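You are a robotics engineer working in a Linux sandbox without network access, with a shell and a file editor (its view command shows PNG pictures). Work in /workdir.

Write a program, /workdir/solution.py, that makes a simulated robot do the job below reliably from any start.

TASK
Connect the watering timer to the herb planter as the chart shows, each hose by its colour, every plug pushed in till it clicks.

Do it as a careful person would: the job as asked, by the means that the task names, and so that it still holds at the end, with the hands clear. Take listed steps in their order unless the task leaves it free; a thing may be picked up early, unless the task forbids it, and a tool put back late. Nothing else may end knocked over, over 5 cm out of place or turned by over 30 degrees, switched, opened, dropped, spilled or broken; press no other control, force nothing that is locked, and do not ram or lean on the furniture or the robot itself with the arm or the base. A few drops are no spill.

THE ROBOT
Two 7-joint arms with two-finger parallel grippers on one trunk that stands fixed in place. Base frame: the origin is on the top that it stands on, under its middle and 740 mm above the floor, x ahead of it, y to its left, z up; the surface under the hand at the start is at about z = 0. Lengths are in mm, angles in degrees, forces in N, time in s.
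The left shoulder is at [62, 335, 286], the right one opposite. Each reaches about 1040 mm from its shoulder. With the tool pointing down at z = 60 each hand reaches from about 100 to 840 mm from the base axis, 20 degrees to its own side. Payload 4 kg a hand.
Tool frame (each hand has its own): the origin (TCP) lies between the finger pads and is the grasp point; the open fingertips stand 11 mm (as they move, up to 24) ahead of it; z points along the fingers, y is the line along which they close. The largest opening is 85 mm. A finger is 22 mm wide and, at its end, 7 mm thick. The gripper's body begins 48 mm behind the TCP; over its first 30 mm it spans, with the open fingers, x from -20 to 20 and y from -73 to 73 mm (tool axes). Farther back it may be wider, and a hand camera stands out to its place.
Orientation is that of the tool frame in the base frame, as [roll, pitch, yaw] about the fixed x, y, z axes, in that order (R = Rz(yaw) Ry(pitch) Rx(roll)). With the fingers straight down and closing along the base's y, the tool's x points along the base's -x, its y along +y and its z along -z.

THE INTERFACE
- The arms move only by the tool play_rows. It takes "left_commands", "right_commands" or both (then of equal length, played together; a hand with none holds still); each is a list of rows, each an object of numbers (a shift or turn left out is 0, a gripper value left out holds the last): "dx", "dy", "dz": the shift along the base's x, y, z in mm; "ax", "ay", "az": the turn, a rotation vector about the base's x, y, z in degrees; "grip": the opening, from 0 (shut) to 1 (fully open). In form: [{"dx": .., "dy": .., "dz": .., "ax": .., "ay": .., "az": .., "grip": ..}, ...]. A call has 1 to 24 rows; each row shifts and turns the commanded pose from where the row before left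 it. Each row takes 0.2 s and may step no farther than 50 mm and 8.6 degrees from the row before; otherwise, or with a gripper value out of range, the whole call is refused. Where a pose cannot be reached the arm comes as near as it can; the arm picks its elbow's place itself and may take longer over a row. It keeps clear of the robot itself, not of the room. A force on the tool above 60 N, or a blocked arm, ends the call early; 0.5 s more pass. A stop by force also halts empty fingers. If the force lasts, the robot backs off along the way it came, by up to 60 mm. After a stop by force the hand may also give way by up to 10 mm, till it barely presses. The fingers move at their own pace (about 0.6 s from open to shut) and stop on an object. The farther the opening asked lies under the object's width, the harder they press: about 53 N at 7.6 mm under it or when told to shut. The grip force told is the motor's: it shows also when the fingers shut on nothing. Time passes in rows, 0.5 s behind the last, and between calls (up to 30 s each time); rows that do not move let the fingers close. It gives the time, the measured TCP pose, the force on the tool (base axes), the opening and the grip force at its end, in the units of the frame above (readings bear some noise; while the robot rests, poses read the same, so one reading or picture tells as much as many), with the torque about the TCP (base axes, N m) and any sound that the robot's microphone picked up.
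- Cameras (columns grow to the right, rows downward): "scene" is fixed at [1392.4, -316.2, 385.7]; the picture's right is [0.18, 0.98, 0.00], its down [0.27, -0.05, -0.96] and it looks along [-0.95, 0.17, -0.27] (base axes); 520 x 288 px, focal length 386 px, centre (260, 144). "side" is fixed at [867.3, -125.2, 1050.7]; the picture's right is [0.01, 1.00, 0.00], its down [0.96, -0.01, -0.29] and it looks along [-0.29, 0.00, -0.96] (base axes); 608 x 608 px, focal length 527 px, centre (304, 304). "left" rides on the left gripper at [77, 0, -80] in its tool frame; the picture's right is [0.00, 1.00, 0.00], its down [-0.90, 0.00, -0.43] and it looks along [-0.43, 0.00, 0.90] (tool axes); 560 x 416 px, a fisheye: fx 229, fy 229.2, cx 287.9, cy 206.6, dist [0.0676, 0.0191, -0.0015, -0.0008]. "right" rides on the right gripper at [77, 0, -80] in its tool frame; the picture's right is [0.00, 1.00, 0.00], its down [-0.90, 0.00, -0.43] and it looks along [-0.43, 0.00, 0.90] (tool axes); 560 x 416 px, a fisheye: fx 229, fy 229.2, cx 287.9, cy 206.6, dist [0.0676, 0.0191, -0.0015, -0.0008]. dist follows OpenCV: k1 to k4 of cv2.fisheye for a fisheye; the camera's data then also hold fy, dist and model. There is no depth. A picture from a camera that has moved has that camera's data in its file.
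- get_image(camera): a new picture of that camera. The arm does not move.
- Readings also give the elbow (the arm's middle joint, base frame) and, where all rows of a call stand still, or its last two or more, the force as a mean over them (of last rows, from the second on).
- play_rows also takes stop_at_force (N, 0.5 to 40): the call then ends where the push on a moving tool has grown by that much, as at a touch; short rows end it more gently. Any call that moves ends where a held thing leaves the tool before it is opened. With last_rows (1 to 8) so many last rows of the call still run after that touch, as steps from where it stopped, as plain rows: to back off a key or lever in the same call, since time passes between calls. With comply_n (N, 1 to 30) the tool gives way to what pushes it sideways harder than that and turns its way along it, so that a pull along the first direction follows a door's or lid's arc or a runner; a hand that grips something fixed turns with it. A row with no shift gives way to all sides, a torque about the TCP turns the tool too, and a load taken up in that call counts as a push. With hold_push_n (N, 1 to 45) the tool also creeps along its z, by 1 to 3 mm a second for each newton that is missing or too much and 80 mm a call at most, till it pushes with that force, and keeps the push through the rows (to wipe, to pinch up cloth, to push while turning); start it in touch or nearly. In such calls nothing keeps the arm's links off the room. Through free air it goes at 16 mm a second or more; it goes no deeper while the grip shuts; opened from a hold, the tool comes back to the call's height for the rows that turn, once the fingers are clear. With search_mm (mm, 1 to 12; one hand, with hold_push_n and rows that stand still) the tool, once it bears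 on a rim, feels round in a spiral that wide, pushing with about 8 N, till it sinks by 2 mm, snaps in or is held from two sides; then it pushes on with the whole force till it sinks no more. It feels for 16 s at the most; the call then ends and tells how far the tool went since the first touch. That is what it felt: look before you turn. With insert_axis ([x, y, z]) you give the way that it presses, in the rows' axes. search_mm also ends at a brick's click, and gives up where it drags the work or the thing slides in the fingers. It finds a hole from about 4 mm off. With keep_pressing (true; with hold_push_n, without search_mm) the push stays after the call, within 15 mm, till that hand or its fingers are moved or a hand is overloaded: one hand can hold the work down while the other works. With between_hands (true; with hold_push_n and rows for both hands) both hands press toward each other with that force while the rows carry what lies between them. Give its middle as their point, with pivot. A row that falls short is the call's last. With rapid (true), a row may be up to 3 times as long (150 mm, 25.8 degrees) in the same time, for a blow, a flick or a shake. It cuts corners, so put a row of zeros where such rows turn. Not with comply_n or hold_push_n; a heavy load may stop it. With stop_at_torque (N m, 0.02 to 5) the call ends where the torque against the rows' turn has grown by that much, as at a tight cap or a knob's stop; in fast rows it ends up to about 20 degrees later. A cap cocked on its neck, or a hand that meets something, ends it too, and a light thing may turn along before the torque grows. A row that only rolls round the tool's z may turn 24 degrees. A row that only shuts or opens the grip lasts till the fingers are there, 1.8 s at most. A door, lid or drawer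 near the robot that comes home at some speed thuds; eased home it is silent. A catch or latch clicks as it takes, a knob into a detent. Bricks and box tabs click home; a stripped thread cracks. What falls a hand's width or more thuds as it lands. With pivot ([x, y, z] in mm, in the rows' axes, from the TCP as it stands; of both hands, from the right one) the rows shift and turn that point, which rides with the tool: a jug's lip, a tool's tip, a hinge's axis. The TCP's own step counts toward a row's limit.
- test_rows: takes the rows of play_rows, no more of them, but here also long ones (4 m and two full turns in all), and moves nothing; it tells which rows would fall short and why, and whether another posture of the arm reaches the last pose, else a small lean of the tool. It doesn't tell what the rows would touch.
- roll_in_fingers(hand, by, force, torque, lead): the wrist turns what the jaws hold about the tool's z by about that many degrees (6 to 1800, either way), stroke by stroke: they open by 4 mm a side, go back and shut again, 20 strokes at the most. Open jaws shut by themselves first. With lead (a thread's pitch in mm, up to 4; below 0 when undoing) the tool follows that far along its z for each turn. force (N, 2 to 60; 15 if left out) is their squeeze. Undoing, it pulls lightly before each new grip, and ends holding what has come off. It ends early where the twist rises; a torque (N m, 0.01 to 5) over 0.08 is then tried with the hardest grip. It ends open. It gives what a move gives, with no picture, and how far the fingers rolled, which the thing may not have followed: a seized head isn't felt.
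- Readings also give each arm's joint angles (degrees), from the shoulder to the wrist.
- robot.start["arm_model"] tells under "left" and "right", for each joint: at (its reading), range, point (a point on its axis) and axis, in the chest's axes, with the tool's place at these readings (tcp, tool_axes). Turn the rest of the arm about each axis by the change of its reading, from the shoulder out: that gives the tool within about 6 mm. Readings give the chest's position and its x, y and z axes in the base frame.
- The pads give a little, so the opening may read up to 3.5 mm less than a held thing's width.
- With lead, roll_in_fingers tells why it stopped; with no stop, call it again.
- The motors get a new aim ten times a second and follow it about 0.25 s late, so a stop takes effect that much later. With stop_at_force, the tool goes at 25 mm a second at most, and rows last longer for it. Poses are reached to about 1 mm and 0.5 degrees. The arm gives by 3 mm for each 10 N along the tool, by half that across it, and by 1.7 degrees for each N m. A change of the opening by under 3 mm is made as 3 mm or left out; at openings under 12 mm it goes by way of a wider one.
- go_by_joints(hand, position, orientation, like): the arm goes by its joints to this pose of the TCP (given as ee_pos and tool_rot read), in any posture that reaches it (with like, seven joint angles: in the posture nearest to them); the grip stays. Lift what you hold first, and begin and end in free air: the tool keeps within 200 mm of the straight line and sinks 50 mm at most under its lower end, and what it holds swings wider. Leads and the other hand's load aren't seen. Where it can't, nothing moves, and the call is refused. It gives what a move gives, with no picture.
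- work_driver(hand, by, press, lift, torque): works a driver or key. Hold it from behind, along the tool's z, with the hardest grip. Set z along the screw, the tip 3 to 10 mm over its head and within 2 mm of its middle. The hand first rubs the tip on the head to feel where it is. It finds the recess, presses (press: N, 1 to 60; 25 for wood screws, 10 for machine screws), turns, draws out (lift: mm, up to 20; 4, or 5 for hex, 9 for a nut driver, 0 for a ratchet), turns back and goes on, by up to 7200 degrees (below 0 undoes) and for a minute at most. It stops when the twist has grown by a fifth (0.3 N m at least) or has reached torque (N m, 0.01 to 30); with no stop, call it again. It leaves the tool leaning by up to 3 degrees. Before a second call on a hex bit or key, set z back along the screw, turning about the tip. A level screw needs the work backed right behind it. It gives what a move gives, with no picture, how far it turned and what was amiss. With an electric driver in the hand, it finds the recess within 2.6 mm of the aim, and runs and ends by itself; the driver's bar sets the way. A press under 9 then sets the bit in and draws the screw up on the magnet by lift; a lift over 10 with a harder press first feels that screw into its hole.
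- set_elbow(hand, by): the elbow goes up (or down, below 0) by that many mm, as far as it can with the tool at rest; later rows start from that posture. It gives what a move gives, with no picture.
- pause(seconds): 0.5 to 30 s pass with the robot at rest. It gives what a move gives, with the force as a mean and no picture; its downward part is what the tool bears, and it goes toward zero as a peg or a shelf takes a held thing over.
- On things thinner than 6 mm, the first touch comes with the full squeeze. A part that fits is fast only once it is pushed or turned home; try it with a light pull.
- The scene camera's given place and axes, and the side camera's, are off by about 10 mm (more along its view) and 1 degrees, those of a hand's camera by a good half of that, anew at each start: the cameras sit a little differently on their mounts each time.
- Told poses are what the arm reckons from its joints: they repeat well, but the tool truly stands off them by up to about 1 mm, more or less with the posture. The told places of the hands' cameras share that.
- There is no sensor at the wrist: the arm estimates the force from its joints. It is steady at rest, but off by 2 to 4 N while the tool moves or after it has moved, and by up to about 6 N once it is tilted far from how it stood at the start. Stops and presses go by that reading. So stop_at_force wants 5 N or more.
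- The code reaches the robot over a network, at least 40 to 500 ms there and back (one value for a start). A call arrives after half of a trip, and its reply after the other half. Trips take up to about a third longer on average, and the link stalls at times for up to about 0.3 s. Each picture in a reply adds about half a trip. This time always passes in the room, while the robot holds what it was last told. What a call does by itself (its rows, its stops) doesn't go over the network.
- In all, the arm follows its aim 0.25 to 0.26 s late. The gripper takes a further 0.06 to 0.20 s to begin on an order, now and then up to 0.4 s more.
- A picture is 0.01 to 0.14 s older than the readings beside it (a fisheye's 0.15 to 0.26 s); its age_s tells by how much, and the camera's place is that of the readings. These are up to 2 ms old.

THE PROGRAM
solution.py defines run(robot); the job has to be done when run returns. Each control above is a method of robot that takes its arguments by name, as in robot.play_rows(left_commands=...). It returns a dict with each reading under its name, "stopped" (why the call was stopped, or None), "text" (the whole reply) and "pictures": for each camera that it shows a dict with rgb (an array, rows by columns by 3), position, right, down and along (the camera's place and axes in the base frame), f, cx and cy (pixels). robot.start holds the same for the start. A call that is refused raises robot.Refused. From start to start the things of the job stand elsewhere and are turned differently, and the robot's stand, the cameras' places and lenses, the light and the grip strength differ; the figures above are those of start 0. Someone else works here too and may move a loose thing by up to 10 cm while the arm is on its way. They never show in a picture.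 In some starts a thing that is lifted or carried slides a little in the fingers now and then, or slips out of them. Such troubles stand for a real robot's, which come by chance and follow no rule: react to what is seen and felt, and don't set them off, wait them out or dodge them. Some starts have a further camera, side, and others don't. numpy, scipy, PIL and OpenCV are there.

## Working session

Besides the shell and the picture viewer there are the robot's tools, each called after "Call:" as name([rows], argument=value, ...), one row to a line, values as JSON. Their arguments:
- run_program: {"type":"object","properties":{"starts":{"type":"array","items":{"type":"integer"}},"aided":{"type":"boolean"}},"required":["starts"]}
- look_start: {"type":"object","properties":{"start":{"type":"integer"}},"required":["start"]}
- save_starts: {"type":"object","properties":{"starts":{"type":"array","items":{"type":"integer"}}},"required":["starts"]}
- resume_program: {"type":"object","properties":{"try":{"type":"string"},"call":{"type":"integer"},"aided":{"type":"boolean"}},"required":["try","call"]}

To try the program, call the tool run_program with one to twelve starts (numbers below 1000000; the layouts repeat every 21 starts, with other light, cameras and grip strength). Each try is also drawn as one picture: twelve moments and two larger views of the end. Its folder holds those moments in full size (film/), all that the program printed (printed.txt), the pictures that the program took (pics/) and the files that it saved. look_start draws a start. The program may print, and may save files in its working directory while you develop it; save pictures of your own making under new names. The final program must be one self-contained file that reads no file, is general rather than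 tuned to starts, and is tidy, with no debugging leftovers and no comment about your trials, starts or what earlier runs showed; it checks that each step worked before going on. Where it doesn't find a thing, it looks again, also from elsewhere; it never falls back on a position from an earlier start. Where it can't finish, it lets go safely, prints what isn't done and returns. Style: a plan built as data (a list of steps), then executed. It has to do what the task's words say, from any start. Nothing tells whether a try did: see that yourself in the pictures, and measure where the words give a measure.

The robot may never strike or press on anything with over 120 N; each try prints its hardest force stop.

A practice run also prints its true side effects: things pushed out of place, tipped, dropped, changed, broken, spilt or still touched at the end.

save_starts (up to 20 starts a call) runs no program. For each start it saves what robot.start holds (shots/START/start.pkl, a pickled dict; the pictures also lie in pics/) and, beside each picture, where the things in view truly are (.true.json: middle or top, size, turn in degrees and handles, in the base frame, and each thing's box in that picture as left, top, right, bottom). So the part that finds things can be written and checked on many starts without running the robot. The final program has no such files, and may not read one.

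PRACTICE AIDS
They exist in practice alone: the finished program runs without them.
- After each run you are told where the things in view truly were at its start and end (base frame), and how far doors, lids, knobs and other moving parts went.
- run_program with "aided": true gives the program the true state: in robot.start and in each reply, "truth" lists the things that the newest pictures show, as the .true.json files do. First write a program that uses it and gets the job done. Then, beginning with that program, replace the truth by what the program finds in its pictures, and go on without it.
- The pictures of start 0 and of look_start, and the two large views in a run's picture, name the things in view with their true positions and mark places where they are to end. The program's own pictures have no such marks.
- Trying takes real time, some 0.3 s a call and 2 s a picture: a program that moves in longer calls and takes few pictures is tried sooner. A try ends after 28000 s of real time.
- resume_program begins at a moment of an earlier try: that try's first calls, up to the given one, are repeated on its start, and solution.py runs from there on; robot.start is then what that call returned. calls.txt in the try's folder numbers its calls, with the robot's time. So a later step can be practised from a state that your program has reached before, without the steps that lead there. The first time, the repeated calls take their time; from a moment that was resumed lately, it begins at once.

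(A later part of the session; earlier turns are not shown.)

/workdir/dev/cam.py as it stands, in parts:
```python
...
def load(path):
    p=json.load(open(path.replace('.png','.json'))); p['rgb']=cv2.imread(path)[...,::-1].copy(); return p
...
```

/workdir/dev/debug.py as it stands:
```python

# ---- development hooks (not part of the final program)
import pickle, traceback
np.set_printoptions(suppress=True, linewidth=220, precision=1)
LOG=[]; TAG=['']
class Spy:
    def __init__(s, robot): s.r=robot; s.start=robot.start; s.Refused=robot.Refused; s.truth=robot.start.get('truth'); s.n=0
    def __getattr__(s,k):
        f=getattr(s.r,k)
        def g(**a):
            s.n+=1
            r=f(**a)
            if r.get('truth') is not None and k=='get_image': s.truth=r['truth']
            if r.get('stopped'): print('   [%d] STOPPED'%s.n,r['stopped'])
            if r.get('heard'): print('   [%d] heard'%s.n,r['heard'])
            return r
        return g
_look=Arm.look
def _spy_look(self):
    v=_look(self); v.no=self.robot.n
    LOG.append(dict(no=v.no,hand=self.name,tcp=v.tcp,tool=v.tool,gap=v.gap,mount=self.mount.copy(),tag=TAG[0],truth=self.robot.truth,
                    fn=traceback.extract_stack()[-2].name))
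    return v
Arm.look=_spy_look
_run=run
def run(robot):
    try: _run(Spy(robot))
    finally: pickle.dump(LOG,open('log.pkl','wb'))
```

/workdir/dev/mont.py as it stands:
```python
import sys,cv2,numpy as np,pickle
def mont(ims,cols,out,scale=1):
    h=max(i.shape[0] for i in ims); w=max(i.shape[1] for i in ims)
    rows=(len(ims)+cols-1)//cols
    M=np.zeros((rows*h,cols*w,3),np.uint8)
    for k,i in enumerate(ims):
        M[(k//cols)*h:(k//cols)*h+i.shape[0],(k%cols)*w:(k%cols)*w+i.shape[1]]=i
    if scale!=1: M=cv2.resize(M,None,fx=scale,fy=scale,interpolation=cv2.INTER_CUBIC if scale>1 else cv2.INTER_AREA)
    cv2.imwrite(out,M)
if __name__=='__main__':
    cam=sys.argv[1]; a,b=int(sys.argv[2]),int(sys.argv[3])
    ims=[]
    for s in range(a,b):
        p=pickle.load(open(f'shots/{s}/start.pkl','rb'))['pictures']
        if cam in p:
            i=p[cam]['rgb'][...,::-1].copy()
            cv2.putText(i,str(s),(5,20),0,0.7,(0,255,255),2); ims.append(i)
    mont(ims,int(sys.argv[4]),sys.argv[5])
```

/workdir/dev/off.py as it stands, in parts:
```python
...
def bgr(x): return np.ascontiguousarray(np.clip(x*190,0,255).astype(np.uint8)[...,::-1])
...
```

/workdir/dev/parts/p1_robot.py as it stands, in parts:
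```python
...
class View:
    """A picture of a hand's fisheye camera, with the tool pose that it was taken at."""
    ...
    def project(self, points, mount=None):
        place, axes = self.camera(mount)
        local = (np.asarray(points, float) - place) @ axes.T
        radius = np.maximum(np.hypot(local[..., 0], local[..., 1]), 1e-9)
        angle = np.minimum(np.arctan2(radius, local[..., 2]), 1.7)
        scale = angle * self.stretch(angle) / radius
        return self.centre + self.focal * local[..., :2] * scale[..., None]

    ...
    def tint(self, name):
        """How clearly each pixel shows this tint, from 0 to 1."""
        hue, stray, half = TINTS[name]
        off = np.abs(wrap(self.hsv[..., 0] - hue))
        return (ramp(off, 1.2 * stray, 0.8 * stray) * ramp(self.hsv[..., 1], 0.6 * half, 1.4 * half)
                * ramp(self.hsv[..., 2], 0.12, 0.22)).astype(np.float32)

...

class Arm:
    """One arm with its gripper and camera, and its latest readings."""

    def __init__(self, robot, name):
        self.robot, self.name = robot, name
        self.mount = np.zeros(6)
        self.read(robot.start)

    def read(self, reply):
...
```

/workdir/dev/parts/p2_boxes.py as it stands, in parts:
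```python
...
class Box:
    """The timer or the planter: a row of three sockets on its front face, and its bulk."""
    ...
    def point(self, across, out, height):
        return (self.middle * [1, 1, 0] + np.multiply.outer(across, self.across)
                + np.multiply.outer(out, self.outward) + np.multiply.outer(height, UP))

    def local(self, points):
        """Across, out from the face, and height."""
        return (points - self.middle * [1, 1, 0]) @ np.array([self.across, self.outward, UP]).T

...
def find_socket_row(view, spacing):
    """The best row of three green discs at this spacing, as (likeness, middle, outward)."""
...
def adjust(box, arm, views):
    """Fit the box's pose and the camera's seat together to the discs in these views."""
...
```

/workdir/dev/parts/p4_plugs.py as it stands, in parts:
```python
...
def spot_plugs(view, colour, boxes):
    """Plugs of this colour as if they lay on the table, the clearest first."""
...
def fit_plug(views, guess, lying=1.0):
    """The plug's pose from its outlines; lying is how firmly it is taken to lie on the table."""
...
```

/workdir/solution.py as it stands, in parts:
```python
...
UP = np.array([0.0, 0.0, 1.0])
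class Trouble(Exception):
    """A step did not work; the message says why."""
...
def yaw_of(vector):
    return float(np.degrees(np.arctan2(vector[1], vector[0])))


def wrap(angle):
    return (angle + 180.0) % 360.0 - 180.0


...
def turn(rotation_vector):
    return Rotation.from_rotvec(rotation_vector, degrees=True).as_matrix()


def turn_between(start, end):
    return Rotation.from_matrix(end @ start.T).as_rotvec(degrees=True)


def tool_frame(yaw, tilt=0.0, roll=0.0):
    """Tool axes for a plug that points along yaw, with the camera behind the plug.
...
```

```bash
cd /workdir/dev; python - <<'E'
s=open('parts/p1_robot.py').read()
i=s.index('class Arm:')
s=s[:i]+'''HAND_LENGTH = 305.0
WRIST_REACH = (295.0, 712.0)
# Shoulder, rest place, joint angles of the working posture, and the middle of the wrist's turn.
ARMS = {"left": ((62.0, 335.0, 286.0), (340.0, 150.0, 390.0), (25, 10, 0, 80, 0, 90, -60), -240.0),
        "right": ((62.0, -335.0, 286.0), (560.0, -320.0, 390.0), (10, 30, 0, 50, 0, 100, 50), -175.0)}


class Arm:
    """One arm with its gripper and camera, and its latest readings."""

    def __init__(self, robot, name):
        self.robot, self.name = robot, name
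        self.shoulder, self.rest, self.posture, self.middle_yaw = map(np.array, ARMS[name])
        self.mount = np.zeros(6)
        self.read(robot.start)

    def read(self, reply):
        self.position = np.array(reply[self.name + "_ee_pos"], float)
        self.frame = Rotation.from_euler("xyz", reply[self.name + "_tool_rot"], degrees=True).as_matrix()
        self.force = np.array(reply.get(self.name + "_mean force", reply[self.name + "_wrist_force"]), float)
        self.gap = reply[self.name + "_finger_gap"]
        self.stopped, self.heard = reply.get("stopped"), str(reply.get("heard") or "")

    def wrist_turn(self, frame):
        """How far the wrist is from the middle of its range with the tool like this."""
        return wrap(yaw_of(frame[:, 1]) + 90.0 - self.middle_yaw)

    def nearest(self, position, frame):
        """The position, drawn level toward or away from the shoulder till it is in reach."""
        wrist = position - HAND_LENGTH * frame[:, 2] - self.shoulder
        span = np.hypot(wrist[0], wrist[1])
        allowed = np.clip(span, *np.sqrt(np.maximum(np.square(WRIST_REACH) - wrist[2] ** 2, 0.0)))
        return position + wrist * [1, 1, 0] * (allowed / span - 1)

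    def reaches(self, position, frame):
        return np.allclose(self.nearest(position, frame), position) and abs(self.wrist_turn(frame)) < 165

    def rows(self, shift, rotation=np.zeros(3), step=40.0, grip=None):
        count = int(np.ceil(max(np.linalg.norm(shift) / step, np.linalg.norm(rotation) / 8.0, 1.0)))
        row = dict(zip(("dx", "dy", "dz", "ax", "ay", "az"), map(float, np.r_[shift, rotation] / count)))
        if grip is not None:
            row["grip"] = float(grip)
        return [row] * count

    def play(self, rows, **options):
        for first in range(0, len(rows), 24):
            self.read(self.robot.play_rows(**{self.name + "_commands": rows[first:first + 24]}, **options))
            if self.stopped:
                break

    def move(self, position, frame=None, step=40.0, grip=None, **options):
        """Go straight to a pose, the way round that the wrist allows, and come to rest there."""
        frame = self.frame if frame is None else frame
        swing = self.wrist_turn(frame) - self.wrist_turn(self.frame)
        poses = [(self.position, self.frame), (position, frame)]
        if abs(swing) > 100:
            halfway = tool_frame(self.middle_yaw + self.wrist_turn(self.frame) + swing / 2)
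            poses.insert(1, (self.nearest((self.position + position) / 2, halfway), halfway))
        rows = [row for (a, start), (b, end) in zip(poses, poses[1:])
                for row in self.rows(b - a, turn_between(start, end), step, grip)]
        self.play(rows + [{}] * 2, **options)

    def take_posture(self, frame):
        """Rise, and go by the joints to the rest place with the elbow high."""
        self.move(self.nearest(np.r_[self.position[:2], self.rest[2]], self.frame))
        orientation = Rotation.from_matrix(frame).as_euler("xyz", degrees=True)
        self.read(self.robot.go_by_joints(hand=self.name, position=self.rest.tolist(),
                                          orientation=orientation.tolist(), like=self.posture.tolist()))

    def look(self):
        return View(self.robot.get_image(camera=self.name)["pictures"][self.name], self)

    def look_from(self, position, frame, grip=None):
        self.move(self.nearest(position, frame), frame, grip=grip)
        return self.look()


'''
open('parts/p1_robot.py','w').write(s)
s=open('parts/p2_boxes.py').read()
s+='''# Tool places (shift from the rest place, yaw, tilt) from which a hand looks for its box.
SEARCH_LOOKS = (((40, 0, -100), -135, 15), ((90, 60, -130), -135, 20), ((0, -90, -80), -135, 15),
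                ((-60, 0, -60), -190, 20), ((60, 0, -60), -80, 20), ((0, 100, -60), -135, 25))
# Tool places (across, out, height, turn, tilt) from which it measures the sockets.
SOCKET_LOOKS = ((0, 100, 170, 0, 35), (0, 110, 130, 85, 10), (50, 90, 90, 45, 20), (0, 90, 90, 0, 25),
                (0, 55, 70, 0, 15), (-50, 90, 90, -45, 20), (0, 110, 130, -85, 10), (0, 120, 200, 0, 10))


def survey_box(arm, box):
    """Find the box, measure it and the camera's seat, and return a square view of its face."""
    best = (0.0, None, None)
    for shift, yaw, tilt in SEARCH_LOOKS:
        view = arm.look_from(arm.rest + shift, tool_frame(yaw, tilt))
        best = max(best, find_socket_row(view, box.spacing), key=lambda row: row[0])
        if best[0] > 0.7:
            break
    if best[0] < 0.58:
        raise Trouble(f"the {box.name} was not found")
    box.middle, box.outward = best[1:]
    views = []
    for across, out, height, swing, tilt in SOCKET_LOOKS:
        views.append(arm.look_from(box.point(across, out, height), tool_frame(yaw_of(-box.outward) + swing, tilt)))
        if len(views) == 1 and not adjust(box, arm, views + [view]):
            raise Trouble(f"the sockets of the {box.name} were not seen")
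    adjust(box, arm, views)
    if adjust(box, arm, views) < 9:
        raise Trouble(f"the sockets of the {box.name} could not be measured")
    return views


'''
open('parts/p2_boxes.py','w').write(s)
E
cat > x_survey.py <<'E'
def run(robot):
    L,R=Arm(robot,'left'),Arm(robot,'right')
    T,P=Box('timer',60,(196,100,100)),Box('planter',110,(360,130,110))
    for a in (L,R): a.take_posture(tool_frame(-135,10))
    for a,b,sg in ((R,T,-1),(L,P,1)):
        TAG[0]='box'; survey_box(a,b); print(b.middle,yaw_of(b.outward),a.mount)
        if a is R:
            TAG[0]='chart'
            for ac,tilt in ((0,55),(-90,50)): a.look_from(b.point(ac,0,250),tool_frame(yaw_of(-b.outward),tilt))
        yaw=yaw_of(b.across*sg); TAG[0]='strip'
        v=a.look_from(b.point(sg*90,120,230),tool_frame(yaw,10),grip=.38)
        for c in COLOURS:
            ps=[p for p in spot_plugs(v,c,[x for x in (T,P) if x.middle is not None]) if b.local(p.centre)[0]*sg>-150]
            if not ps: print('none',c); continue
            p=ps[0]; ac,out,_=b.local(p.centre); TAG[0]='plug '+c
            vs=[a.look_from(b.point(ac-sg*10,o,150),tool_frame(yaw,10)) for o in (out+70,max(out-60,30))]
            q=fit_plug(vs,p); print(c,q.centre+7.5*q.axis,round(q.yaw,1),round(q.pitch,1),round(q.misfit,2))
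            if out>75:
                a.look_from(q.centre+UP*65,tool_frame(q.yaw if abs(a.wrist_turn(tool_frame(q.yaw)))<160 else yaw,15))
                a.move(a.position+UP*80)
        a.move(a.rest,tool_frame(-135,10))
E
cat > mk.sh <<'E'
#!/bin/sh
cd /workdir/dev; cat parts/p*.py $1 debug.py > ../solution.py; python -m py_compile ../solution.py
E
chmod +x mk.sh; ./mk.sh x_survey.py
```

```text
(no output)
```

Call:
run_program(starts=[7,30,13,24,26,10], aided=true)

```text
start 7: the program ran to its end; ended at 125 s after 94 calls; force stops 0; side effects: none; picture: runs/011_start7/film.png
truly, at the start (base frame, mm): red hose middle [567.0, -124.0, 7.0]; red hose plug middle [807.0, -309.0, 8.0], turned -121.0 degrees; red hose plug middle [369.0, 105.0, 8.0], turned -152.0 degrees; blue hose middle [516.0, -29.0, 6.0]; blue hose plug middle [691.0, -279.0, 10.0], turned -59.0 degrees; blue hose plug middle [315.0, 204.0, 8.0], turned -151.0 degrees; yellow hose middle [514.0, -41.0, 5.0]; yellow hose plug middle [784.0, -122.0, -22.0], turned -92.0 degrees; yellow hose plug middle [275.0, 139.0, 8.0], turned -127.0 degrees; watering chart middle [298.0, -491.0, 133.0], turned 134.0 degrees
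truly, at the end (base frame, mm): red hose middle [567.0, -124.0, 7.0]; red hose plug middle [807.0, -309.0, 8.0], turned -121.0 degrees; red hose plug middle [369.0, 105.0, 8.0], turned -152.0 degrees; blue hose middle [516.0, -29.0, 6.0]; blue hose plug middle [691.0, -279.0, 10.0], turned -59.0 degrees; blue hose plug middle [315.0, 204.0, 8.0], turned -151.0 degrees; yellow hose middle [514.0, -41.0, 5.0]; yellow hose plug middle [784.0, -122.0, -22.0], turned -92.0 degrees; yellow hose plug middle [275.0, 139.0, 8.0], turned -127.0 degrees; watering chart middle [305.0, -490.0, 133.0], turned 132.0 degrees
   [21] STOPPED stopped in row 2 (right hand): the arm was blocked (upper arm on something outside); the commanded pose is now the measured one
[ 558.4 -304.2   43.7] 45.2129590253343 [-0.1 -2.3  8.6 -0.5  0.4  0.1]
red [ 808.8 -309.9    5.6] -31.6 -7.4 0.05
blue [ 691.1 -279.5    8.7] -58.7 5.7 0.02
yellow [ 770.8 -121.5  -16.7] -174.0 12.0 0.12
[318.4 -63.2  45.6] 44.74501913184336 [ 7.1 -2.1 10.   0.2  0.2 -0.1]
red [368.2 106.9   8.1] 117.9 -1.0 0.03
blue [314.8 204.7   8.7] 130.0 1.0 0.02
yellow [274.1 140.4   7.1] 142.0 -4.0 0.08

start 30: the program ran to its end; ended at 147 s after 87 calls; force stops 0; side effects: none; picture: runs/011_start30/film.png
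truly, at the start (base frame, mm): red hose middle [354.0, -166.0, 5.0]; red hose plug middle [633.0, -251.0, 9.0], turned -91.0 degrees; red hose plug middle [136.0, 36.0, 9.0], turned -147.0 degrees; blue hose middle [487.0, -183.0, 3.0]; blue hose plug middle [718.0, -383.0, 8.0], turned -131.0 degrees; blue hose plug middle [255.0, 18.0, 8.0], turned -131.0 degrees; yellow hose middle [405.0, -236.0, 3.0]; yellow hose plug middle [604.0, -462.0, 8.0], turned -128.0 degrees; yellow hose plug middle [211.0, -2.0, 8.0], turned -139.0 degrees; watering chart middle [352.0, -648.0, 133.0], turned 121.0 degrees
truly, at the end (base frame, mm): red hose middle [354.0, -166.0, 5.0]; red hose plug middle [633.0, -251.0, 9.0], turned -91.0 degrees; red hose plug middle [136.0, 36.0, 9.0], turned -147.0 degrees; blue hose middle [487.0, -183.0, 3.0]; blue hose plug middle [718.0, -383.0, 8.0], turned -131.0 degrees; blue hose plug middle [255.0, 18.0, 8.0], turned -131.0 degrees; yellow hose middle [405.0, -236.0, 3.0]; yellow hose plug middle [604.0, -462.0, 8.0], turned -128.0 degrees; yellow hose plug middle [211.0, -2.0, 8.0], turned -139.0 degrees
[ 487.4 -375.    44.7] 44.96030158140126 [-2.5  2.  -8.5 -0.3 -0.1  0.2]
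red [ 633.5 -251.     7.7] -2.7 -5.9 0.04
blue [ 718.8 -384.     7.9] -41.1 -1.1 0.02
yellow [ 604.8 -463.3    5.7] -39.7 -8.8 0.05
[ 247.8 -134.3   44.8] 44.82905044083512 [-2.1 -3.4 14.  -0.2  0.2 -0.7]
red [135.3  36.8   6.1] 123.4 -4.0 0.01
blue [254.3  18.5   7. ] 139.1 -2.9 0.01
yellow [209.8  -1.3   5.6] 131.0 -5.1 0.05

start 13: the program ran to its end; ended at 164 s after 89 calls; force stops 0; side effects: none; picture: runs/011_start13/film.png
truly, at the start (base frame, mm): red hose middle [510.0, -161.0, 3.0]; red hose plug middle [730.0, -375.0, 8.0], turned -134.0 degrees; red hose plug middle [290.0, 53.0, 8.0], turned -134.0 degrees; blue hose middle [477.0, -99.0, 4.0]; blue hose plug middle [671.0, -336.0, 8.0], turned -142.0 degrees; blue hose plug middle [282.0, 137.0, 8.0], turned -141.0 degrees; yellow hose middle [389.0, -171.0, 3.0]; yellow hose plug middle [601.0, -392.0, 8.0], turned -136.0 degrees; yellow hose plug middle [177.0, 51.0, 8.0], turned -136.0 degrees; watering chart middle [310.0, -578.0, 133.0], turned 145.0 degrees
truly, at the end (base frame, mm): red hose middle [510.0, -161.0, 3.0]; red hose plug middle [730.0, -375.0, 8.0], turned -134.0 degrees; red hose plug middle [290.0, 53.0, 8.0], turned -134.0 degrees; blue hose middle [477.0, -99.0, 4.0]; blue hose plug middle [671.0, -336.0, 8.0], turned -142.0 degrees; blue hose plug middle [282.0, 137.0, 8.0], turned -141.0 degrees; yellow hose middle [389.0, -171.0, 3.0]; yellow hose plug middle [601.0, -392.0, 8.0], turned -136.0 degrees; yellow hose plug middle [177.0, 51.0, 8.0], turned -136.0 degrees
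[ 488.  -375.    45.1] 44.97154547039932 [-1.4  1.  -9.6 -0.3  0.3  0. ]
red [ 730.7 -375.7    8.1] -44.5 1.2 0.03
blue [ 671.9 -336.6    8.3] -51.0 -3.3 0.02
yellow [ 601.7 -393.7    7.1] -45.4 -7.2 0.09
[ 248.  -134.4   45.9] 44.9239200302577 [ 1.6  1.4 -4.  -0.1  0.   0.3]
red [289.2  53.5   7.5] 135.4 -0.1 0.02
blue [281.2 138.4   8.2] 129.3 -1.0 0.02
yellow [175.4  51.2   7.5] 133.7 -4.1 0.06

start 24: the program ran to its end; ended at 121 s after 86 calls; force stops 0; side effects: none; picture: runs/011_start24/film.png
truly, at the start (base frame, mm): red hose middle [519.0, -201.0, 5.0]; red hose plug middle [778.0, -340.0, 8.0], turned -103.0 degrees; red hose plug middle [298.0, 5.0, 8.0], turned -131.0 degrees; blue hose middle [544.0, -157.0, 3.0]; blue hose plug middle [723.0, -404.0, 8.0], turned -146.0 degrees; blue hose plug middle [341.0, 72.0, 8.0], turned -139.0 degrees; yellow hose middle [451.0, -95.0, 5.0]; yellow hose plug middle [712.0, -250.0, 8.0], turned -115.0 degrees; yellow hose plug middle [205.0, 87.0, 8.0], turned -126.0 degrees; watering chart middle [395.0, -538.0, 133.0], turned 149.0 degrees
truly, at the end (base frame, mm): red hose middle [519.0, -201.0, 5.0]; red hose plug middle [778.0, -340.0, 8.0], turned -103.0 degrees; red hose plug middle [298.0, 5.0, 8.0], turned -131.0 degrees; blue hose middle [544.0, -157.0, 3.0]; blue hose plug middle [723.0, -404.0, 8.0], turned -146.0 degrees; blue hose plug middle [341.0, 72.0, 8.0], turned -139.0 degrees; yellow hose middle [451.0, -95.0, 5.0]; yellow hose plug middle [712.0, -250.0, 8.0], turned -115.0 degrees; yellow hose plug middle [205.0, 87.0, 8.0], turned -126.0 degrees; watering chart middle [395.0, -538.0, 133.0], turned 149.0 degrees
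[ 559.1 -304.8   46.5] 44.965896505714696 [ 4.9  2.9 -2.2 -0.5  0.3  0.4]
red [ 780.2 -341.1   10.4] -14.5 -6.4 0.02
blue [ 723.9 -405.9    9.6] -55.8 -5.4 0.02
yellow [ 713.1 -251.    10.7] -26.3 -5.3 0.07
[318.6 -63.7  44.1] 45.008638775732216 [ 2.5 -3.4 -4.6  0.1 -0.1 -0.4]
red [295.7   6.8   3.8] 139.8 -1.5 0.03
blue [340.6  72.4   7.3] 130.7 -3.3 0.03
yellow [203.7  88.1   5.8] 144.2 -10.8 0.05

start 26: the program ran to its end; ended at 135 s after 90 calls; force stops 0; side effects: none; picture: runs/011_start26/film.png
truly, at the start (base frame, mm): red hose middle [413.0, -172.0, 3.0]; red hose plug middle [583.0, -426.0, 8.0], turned -146.0 degrees; red hose plug middle [245.0, 83.0, 8.0], turned -141.0 degrees; blue hose middle [481.0, -102.0, 4.0]; blue hose plug middle [642.0, -354.0, 8.0], turned -160.0 degrees; blue hose plug middle [283.0, 128.0, 8.0], turned -142.0 degrees; yellow hose middle [489.0, -159.0, 5.0]; yellow hose plug middle [735.0, -335.0, 8.0], turned -123.0 degrees; yellow hose plug middle [238.0, 9.0, 8.0], turned -114.0 degrees; watering chart middle [363.0, -624.0, 133.0], turned 123.0 degrees
truly, at the end (base frame, mm): red hose middle [413.0, -172.0, 3.0]; red hose plug middle [583.0, -426.0, 8.0], turned -146.0 degrees; red hose plug middle [245.0, 83.0, 8.0], turned -141.0 degrees; blue hose middle [481.0, -102.0, 4.0]; blue hose plug middle [642.0, -354.0, 8.0], turned -160.0 degrees; blue hose plug middle [283.0, 128.0, 8.0], turned -142.0 degrees; yellow hose middle [489.0, -159.0, 5.0]; yellow hose plug middle [735.0, -335.0, 8.0], turned -123.0 degrees; yellow hose plug middle [238.0, 9.0, 8.0], turned -114.0 degrees; watering chart middle [363.0, -624.0, 133.0], turned 123.0 degrees
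[ 487.8 -375.3   45.2] 44.629008632819435 [-3.7  4.2  5.6 -0.1 -0.9  0.4]
red [ 584.3 -428.3    7.3] -56.9 -4.9 0.02
blue [ 643. -356.    9.] -70.0 -3.5 0.04
yellow [ 736.8 -337.1    7. ] -32.5 -2.1 0.08
[ 247.2 -134.6   45.8] 44.93628698864009 [ 3.7 -1.1  2.   0.4 -0.4  0.3]
red [243.7  83.9   8. ] 128.8 -0.6 0.02
blue [282.3 128.6   8. ] 127.8 -1.2 0.02
yellow [236.6   8.9   8.3] 154.1 -5.7 0.06

start 10: the program ran to its end; ended at 116 s after 83 calls; force stops 0; side effects: none; picture: runs/011_start10/film.png
truly, at the start (base frame, mm): red hose middle [369.0, -135.0, 3.0]; red hose plug middle [548.0, -379.0, 8.0], turned -137.0 degrees; red hose plug middle [190.0, 111.0, 8.0], turned -142.0 degrees; blue hose middle [474.0, -207.0, 5.0]; blue hose plug middle [619.0, -465.0, 8.0], turned -159.0 degrees; blue hose plug middle [242.0, -20.0, 8.0], turned -117.0 degrees; yellow hose middle [404.0, -210.0, 6.0]; yellow hose plug middle [649.0, -393.0, 8.0], turned -136.0 degrees; yellow hose plug middle [173.0, -13.0, 8.0], turned -143.0 degrees; watering chart middle [316.0, -544.0, 133.0], turned 138.0 degrees
truly, at the end (base frame, mm): red hose middle [369.0, -135.0, 3.0]; red hose plug middle [548.0, -379.0, 8.0], turned -137.0 degrees; red hose plug middle [190.0, 111.0, 8.0], turned -142.0 degrees; blue hose middle [474.0, -207.0, 5.0]; blue hose plug middle [619.0, -465.0, 8.0], turned -159.0 degrees; blue hose plug middle [242.0, -20.0, 8.0], turned -117.0 degrees; yellow hose middle [404.0, -210.0, 6.0]; yellow hose plug middle [649.0, -393.0, 8.0], turned -136.0 degrees; yellow hose plug middle [173.0, -13.0, 8.0], turned -143.0 degrees; watering chart middle [316.0, -544.0, 133.0], turned 138.0 degrees
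[ 487.5 -374.9   45.1] 44.63516768998068 [ 3.4  2.8 12.3 -0.2  0.5  0.4]
red [ 548.5 -380.9    6.7] -47.5 -5.7 0.05
blue [ 618.7 -467.     8.6] -68.7 -2.6 0.03
yellow [ 649.7 -394.     8. ] -46.5 -7.9 0.08
[ 248.1 -134.1   46. ] 44.86607210415857 [ 1.3 -1.3 -3.3  0.   0.3  0.1]
red [189.9 111.7   8.1] 127.6 -1.0 0.01
blue [241.6 -19.2   9.9] 152.6 -2.5 0.04
yellow [172.2 -11.7   7.3] 127.7 -8.7 0.05
```

```bash
cd /workdir/dev; python - <<'E'
s=open('debug.py').read()
s=s.replace("LOG=[];","LOG=[]; CALLS=[];")
s=s.replace("            if r.get('stopped')","            if 'left_ee_pos' in r: CALLS.append((s.n,k,a,{x:y for x,y in r.items() if x not in('pictures','truth','text')}))\n            if r.get('stopped')")
s=s.replace("    finally: pickle.dump(LOG,open('log.pkl','wb'))","    finally:\n        pickle.dump(LOG,open('log.pkl','wb')); pickle.dump(CALLS,open('calls.pkl','wb'))\n        for h in('left','right'): print(h,'lowest elbow',min((c[3][h+'_elbow'][2],c[0]) for c in CALLS) if CALLS else None,end='; ')")
open('debug.py','w').write(s)
E
./mk.sh x_survey.py
```

```text
(no output)
```

Call:
run_program(starts=[7], aided=true)

```text
start 7: the program ran to its end; ended at 124 s after 94 calls; force stops 0; side effects: none; picture: runs/012_start7/film.png
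truly, at the start (base frame, mm): red hose middle [567.0, -124.0, 7.0]; red hose plug middle [807.0, -309.0, 8.0], turned -121.0 degrees; red hose plug middle [369.0, 105.0, 8.0], turned -152.0 degrees; blue hose middle [516.0, -29.0, 6.0]; blue hose plug middle [691.0, -279.0, 10.0], turned -59.0 degrees; blue hose plug middle [315.0, 204.0, 8.0], turned -151.0 degrees; yellow hose middle [514.0, -41.0, 5.0]; yellow hose plug middle [784.0, -122.0, -22.0], turned -92.0 degrees; yellow hose plug middle [275.0, 139.0, 8.0], turned -127.0 degrees; watering chart middle [298.0, -491.0, 133.0], turned 134.0 degrees
truly, at the end (base frame, mm): red hose middle [567.0, -124.0, 7.0]; red hose plug middle [807.0, -309.0, 8.0], turned -121.0 degrees; red hose plug middle [369.0, 105.0, 8.0], turned -152.0 degrees; blue hose middle [516.0, -29.0, 6.0]; blue hose plug middle [691.0, -279.0, 10.0], turned -59.0 degrees; blue hose plug middle [315.0, 204.0, 8.0], turned -151.0 degrees; yellow hose middle [514.0, -41.0, 5.0]; yellow hose plug middle [784.0, -122.0, -22.0], turned -92.0 degrees; yellow hose plug middle [275.0, 139.0, 8.0], turned -127.0 degrees; watering chart middle [305.0, -490.0, 133.0], turned 132.0 degrees
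   [9] STOPPED stopped in row 5 (right hand): the arm was blocked (upper arm on something outside); the commanded pose is now the measured one
   [21] STOPPED stopped in row 2 (right hand): the arm was blocked (upper arm on something outside); the commanded pose is now the measured one
[ 558.3 -303.9   44.1] 44.91749977505939 [ 0.1 -2.1  8.7 -0.6  0.4  0.3]
red [ 808.3 -310.2    5.2] -31.3 -5.7 0.04
blue [ 691.3 -279.5    9.2] -59.5 6.7 0.02
yellow [ 771.2 -121.7  -16.7] -174.1 12.1 0.11
[318.5 -63.4  45.6] 44.9155382836537 [ 7.  -2.2 10.1  0.2  0.3 -0.3]
red [368.7 106.7   8.5] 118.0 -1.9 0.03
blue [314.6 204.7   8. ] 130.9 0.6 0.02
yellow [274.1 140.4   7. ] 142.4 -3.6 0.06
left lowest elbow (548.9, 65); right lowest elbow (409.1, 49);
```

```bash
cd /workdir/dev; cat > calls.py <<'E'
import pickle,sys,numpy as np
np.set_printoptions(suppress=True,linewidth=220,precision=0)
C=pickle.load(open(f'/workdir/runs/{sys.argv[1]}/calls.pkl','rb')); a,b=(int(x) for x in sys.argv[2:4])
for n,k,arg,r in C:
    if a<=n<=b:
        h=arg.get('hand') or ('left' if 'left_commands' in arg else 'right')
        print(n,h[0],'%.0fs'%r['time_s'],np.array(r[h+'_ee_pos']),np.array(r[h+'_tool_rot']),'q',np.array(r[h+'_joint angles']),'el',np.array(r[h+'_elbow']),'F',np.array(r[h+'_wrist_force']),'gap %.1f'%r[h+'_finger_gap'],(r['stopped'] or '')[:40],r.get('heard') or '')
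E
python calls.py 012_start7 1 58
```

```text
1 l 2s [446. 110. 390.] [-180.    0.  180.] q [  9.  21. -33.  69.  11.  93. 141.] el [208. 314. 680.] F [-0.  2.  1.] gap 85.0  
2 l 13s [340. 150. 390.] [180.  10.  45.] q [ 21.   5.  -3.  87.  -9.  92. -69.] el [ 94. 323. 705.] F [1. 2. 0.] gap 85.0  
3 r 14s [ 459. -290.  390.] [180.   0. 180.] q [-41.  32. -85.  76.  32.  99. 143.] el [ 216. -482.  646.] F [ 1. -1. -1.] gap 85.0  
4 r 20s [ 560. -320.  390.] [180.  10.  45.] q [  6.  33.   3.  46.   5. 108.  43.] el [ 289. -311.  638.] F [-0. -1. -1.] gap 85.0  
5 r 22s [ 599. -320.  289.] [-180.   15.   45.] q [  8.  43.   4.  48.   7. 101.  41.] el [ 345. -297.  594.] F [-0. -1. -1.] gap 85.0  
7 r 23s [ 635. -263.  260.] [180.  20.  45.] q [ 13.  57.   5.  27.   8. 113.  37.] el [ 404. -255.  516.] F [ 1. -0.  0.] gap 85.0  
9 r 25s [ 601. -238.  170.] [-180.   35.   45.] q [ 20.  68.   7.  27.  12. 117.  33.] el [ 429. -205.  446.] F [ 0. -0.  1.] gap 85.0 stopped in row 5 (right hand): the arm w 
11 r 28s [ 639. -224.  131.] [180.  10. 130.] q [  7.  45. -16.  76.  24.  59. 100.] el [ 354. -302.  586.] F [ 1. -1. -2.] gap 85.0  
13 r 31s [ 590. -202.   90.] [180.  20.  90.] q [23. 50. -1. 75. 21. 66. 55.] el [ 357. -210.  559.] F [ 0. -2.  1.] gap 85.0  
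15 r 33s [ 625. -238.   90.] [-180.   25.   45.] q [17. 65.  6. 42.  7. 95. 30.] el [ 427. -222.  462.] F [ 1. -0.  0.] gap 85.0  
17 r 35s [ 600. -262.   70.] [180.  15.  45.] q [14. 54.  4. 67.  6. 71. 32.] el [ 393. -256.  533.] F [ 3. -2.  1.] gap 85.0  
19 r 38s [ 660. -272.   91.] [180.  20.  -0.] q [  7.  70.   9.  29.  -9. 101.  -2.] el [ 454. -290.  429.] F [ 2. -2.  2.] gap 85.0  
21 r 39s [ 660. -273.   91.] [180.  19.  -1.] q [  6.  70.   9.  29. -10. 101.  -3.] el [ 453. -291.  431.] F [ 2. -3.  1.] gap 85.0 stopped in row 2 (right hand): the arm w 
23 r 41s [ 646. -216.  200.] [180.  10.  45.] q [14. 52.  2. 46.  3. 91. 32.] el [ 381. -253.  547.] F [ 1. -3.  0.] gap 85.0  
25 r 44s [ 595. -265.  227.] [180.  34.  45.] q [ 20.  61.  20.  30.   4. 117.  40.] el [ 409. -207.  486.] F [ 1. -4.  0.] gap 85.0  
27 r 45s [ 594. -275.  231.] [180.  35.  45.] q [ 20.  61.  20.  30.   5. 118.  40.] el [ 410. -209.  487.] F [ 1. -1.  1.] gap 85.0  
29 r 48s [ 706. -283.  230.] [180.  10. 135.] q [  6.  46.  -5.  52.  12.  76. 124.] el [ 361. -305.  579.] F [ 2. -2. -1.] gap 32.0  
31 r 50s [ 783. -260.  150.] [-180.   10.  135.] q [  8.  64.  -4.  28.  12.  82. 124.] el [ 437. -282.  467.] F [ 1. -1.  0.] gap 32.0  
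33 r 52s [ 752. -342.  150.] [180.  10. 135.] q [  1.  56.  -3.  47.  10.  71. 130.] el [ 407. -328.  523.] F [ 2. -1. -1.] gap 32.0  
35 r 54s [ 802. -305.   71.] [-180.   15.  148.] q [  4.  64.  -4.  44.  14.  60. 137.] el [ 439. -307.  468.] F [ 3. -1. -0.] gap 32.0  
37 r 55s [ 802. -306.  151.] [-180.   15.  148.] q [  4.  60.  -5.  38.  14.  70. 139.] el [ 425. -309.  493.] F [ 1. -3. -0.] gap 32.0  
38 r 57s [ 730. -217.  150.] [-180.   10.  135.] q [ 12.  55.  -3.  48.  12.  72. 118.] el [ 398. -263.  527.] F [ 0. -2. -0.] gap 32.0  
40 r 59s [ 638. -308.  150.] [180.  10. 135.] q [  5.  40.  -2.  80.  12.  55. 122.] el [ 329. -313.  609.] F [ 1.  0. -1.] gap 32.0  
42 r 61s [ 688. -273.   73.] [180.  15. 120.] q [ 14.  53.   5.  70.  13.  53. 102.] el [ 386. -251.  541.] F [ 1. -1. -1.] gap 32.0  
44 r 62s [ 687. -273.  154.] [180.  15. 121.] q [ 14.  47.   4.  65.  13.  63. 104.] el [ 361. -263.  572.] F [ 2.  2. -2.] gap 32.0  
45 r 64s [ 738. -103.  149.] [-180.   10.  135.] q [ 22.  64.  -0.  28.  10.  84. 112.] el [ 413. -191.  468.] F [ 0. -2.  0.] gap 32.0  
47 r 66s [ 717. -167.  150.] [180.  10. 135.] q [ 17.  55.  -1.  48.  11.  72. 114.] el [ 390. -232.  528.] F [ 0. -2.  0.] gap 32.0  
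49 r 68s [ 775. -122.   47.] [-180.   15.  135.] q [ 22.  73.   1.  29.  13.  73. 110.] el [ 435. -184.  409.] F [ 2. -1. -0.] gap 32.0  
51 r 70s [ 775. -122.  127.] [-180.   15.  135.] q [ 22.  70.   1.  20.  13.  84. 112.] el [ 430. -187.  427.] F [ 3. -0. -1.] gap 32.0  
52 r 73s [ 560. -320.  390.] [180.  10.  45.] q [ 12.  33.  16.  47.  -1. 108.  47.] el [ 289. -288.  636.] F [ 0. -2. -1.] gap 32.0  
53 l 75s [380. 150. 290.] [180.  15.  45.] q [ 17.  14.  -1.  96. -13.  77. -59.] el [156. 306. 695.] F [1. 2. 2.] gap 85.0  
55 l 77s [380.   9. 170.] [-180.   35.   45.] q [ 18.  36.  -8.  94. -31.  66. -53.] el [298. 256. 625.] F [ 1.  3. -0.] gap 85.0  
57 l 81s [394.  24. 130.] [180.  10. 130.] q [  61.   27.   27.  112.  -24.   36. -149.] el [160. 161. 658.] F [-2.  2. -1.] gap 85.0  
```

```bash
cd /workdir/dev; cat > t9.py <<'E'
import json,glob,numpy as np
np.set_printoptions(suppress=True,precision=0)
for s in range(21):
    for f in glob.glob(f'../shots/{s}/pics/*scene.true.json'):
        for t in json.load(open(f))['things']:
            if 'chart' in t['name']:
                y=np.radians(t['yaw']); d=np.array([np.cos(y),np.sin(y)]); n=np.array([d[1],-d[0]]); c=np.array(t['centre'][:2])
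                k=c+210*d-50*n; print(s,t.get('size'),c,t['yaw'],'corner',k,'to shoulder',np.linalg.norm(k-[62,-335]).round())
E
python t9.py; ls ../runs/012_start7/film; python -c "
from mont import *
import glob
F=sorted(glob.glob('../runs/012_start7/film/*.png'))
mont([cv2.imread(f) for f in F[1:5]],2,'a.png')"
```

```text
0 [420.0, 193.0, 265.0] [ 397. -503.] 140.0 corner [ 204. -406.] to shoulder 159.0
1 [420.0, 193.0, 265.0] [ 332. -617.] 148.0 corner [ 127. -548.] to shoulder 223.0
2 [420.0, 193.0, 265.0] [ 243. -573.] 146.0 corner [  41. -497.] to shoulder 163.0
3 [420.0, 193.0, 265.0] [ 395. -538.] 149.0 corner [ 189. -473.] to shoulder 187.0
4 [420.0, 193.0, 265.0] [ 288. -511.] 145.0 corner [  87. -432.] to shoulder 100.0
5 [420.0, 193.0, 265.0] [ 363. -624.] 123.0 corner [ 207. -475.] to shoulder 201.0
6 [420.0, 193.0, 265.0] [ 294. -598.] 130.0 corner [ 121. -469.] to shoulder 147.0
7 [420.0, 193.0, 265.0] [ 298. -491.] 134.0 corner [ 116. -375.] to shoulder 67.0
8 [420.0, 193.0, 265.0] [ 278. -514.] 144.0 corner [  79. -431.] to shoulder 97.0
9 [420.0, 193.0, 265.0] [ 352. -648.] 121.0 corner [ 201. -494.] to shoulder 211.0
10 [420.0, 193.0, 265.0] [ 316. -544.] 138.0 corner [ 126. -441.] to shoulder 124.0
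11 [420.0, 193.0, 265.0] [ 315. -643.] 147.0 corner [ 112. -571.] to shoulder 241.0
12 [420.0, 193.0, 265.0] [ 372. -602.] 134.0 corner [ 190. -486.] to shoulder 198.0
13 [420.0, 193.0, 265.0] [ 310. -578.] 145.0 corner [ 109. -499.] to shoulder 170.0
14 [420.0, 193.0, 265.0] [ 247. -562.] 133.0 corner [  67. -443.] to shoulder 108.0
15 [420.0, 193.0, 265.0] [ 317. -615.] 139.0 corner [ 126. -515.] to shoulder 191.0
16 [420.0, 193.0, 265.0] [ 277. -581.] 123.0 corner [ 121. -432.] to shoulder 113.0
17 [420.0, 193.0, 265.0] [ 351. -582.] 120.0 corner [ 203. -425.] to shoulder 167.0
18 [420.0, 193.0, 265.0] [ 349. -645.] 144.0 corner [ 150. -562.] to shoulder 243.0
19 [420.0, 193.0, 265.0] [ 358. -598.] 139.0 corner [ 167. -498.] to shoulder 194.0
20 [420.0, 193.0, 265.0] [ 341. -574.] 145.0 corner [ 140. -495.] to shoulder 178.0
00_0s.png
01_20s.png
02_25s.png
03_38s.png
04_50s.png
05_61s.png
06_66s.png
07_81s.png
08_95s.png
09_107s.png
10_112s.png
11_124s.png
```

View /workdir/dev/a.png

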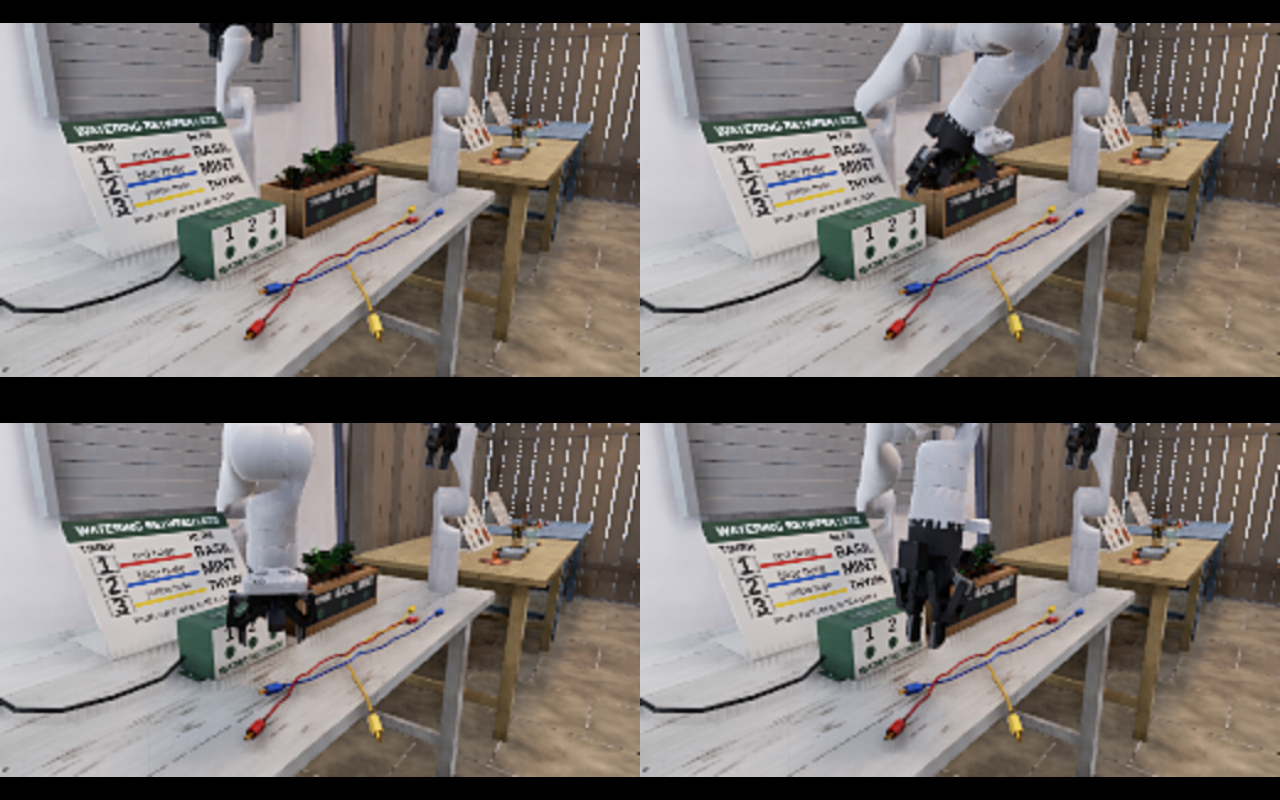

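```bash
cd /workdir/dev; cat > t10.py <<'E'
from off import *
def crop(v,p,tint=None,k=6,r=26):
    c=v.project(p.centre+7*p.axis).round().astype(int); 
    src=v.rgb if tint is None else np.stack([v.tint(x) for x in ('red','yellow','blue')],-1)*1.3
    im=bgr(cv2.getRectSubPix(src,(2*r+1,2*r+1),(float(c[0]),float(c[1]))))
    im=cv2.resize(im,None,fx=k,fy=k,interpolation=cv2.INTER_NEAREST)
    for rings in (BODY_RINGS,PIN_RINGS):
        o=((v.project(p.rings(rings))-c+r+.5)*k).astype(np.int32)
        cv2.polylines(im,[cv2.convexHull(o)],True,(255,255,255) if tint else (0,255,0),1)
    return im
if __name__=='__main__':
  ims=[]
  for s,c in ((30,'yellow'),(30,'red'),(26,'blue'),(7,'yellow')):
    V=[v for v in views(f'011_start{s}') if v.meta['tag']=='plug '+c and v.arm.name=='right']
    p=spot_plugs(V[0],c,[])[0]; q=fit_plug(V,p); print(len(V),q)
    for v in V[:3]: ims+=[crop(v,q),crop(v,q,1)]
    if len(V)<3: ims+=[ims[-1]*0]*2
  mont(ims,6,'a.png')
E
python t10.py
```

```text
2 Plug(colour='yellow', centre=array([ 599.1, -458.6,    6.8]), yaw=np.float64(-39.684011919316276), pitch=np.float64(-8.79938666001389), misfit=np.float64(0.04538510359004589))
3 Plug(colour='red', centre=array([ 626.2, -250.5,    9.5]), yaw=np.float64(-1.9085459606348252), pitch=np.float64(-7.302948976818019), misfit=np.float64(0.057969395496766926))
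3 Plug(colour='blue', centre=array([ 640.5, -349. ,    9.8]), yaw=np.float64(-69.67894329054934), pitch=np.float64(-7.131801623518582), misfit=np.float64(0.061308476222101976))
3 Plug(colour='yellow', centre=array([ 779.5, -120.6,  -19.8]), yaw=np.float64(-172.84337565228486), pitch=np.float64(19.61631800205335), misfit=np.float64(0.17481909521621244))
```

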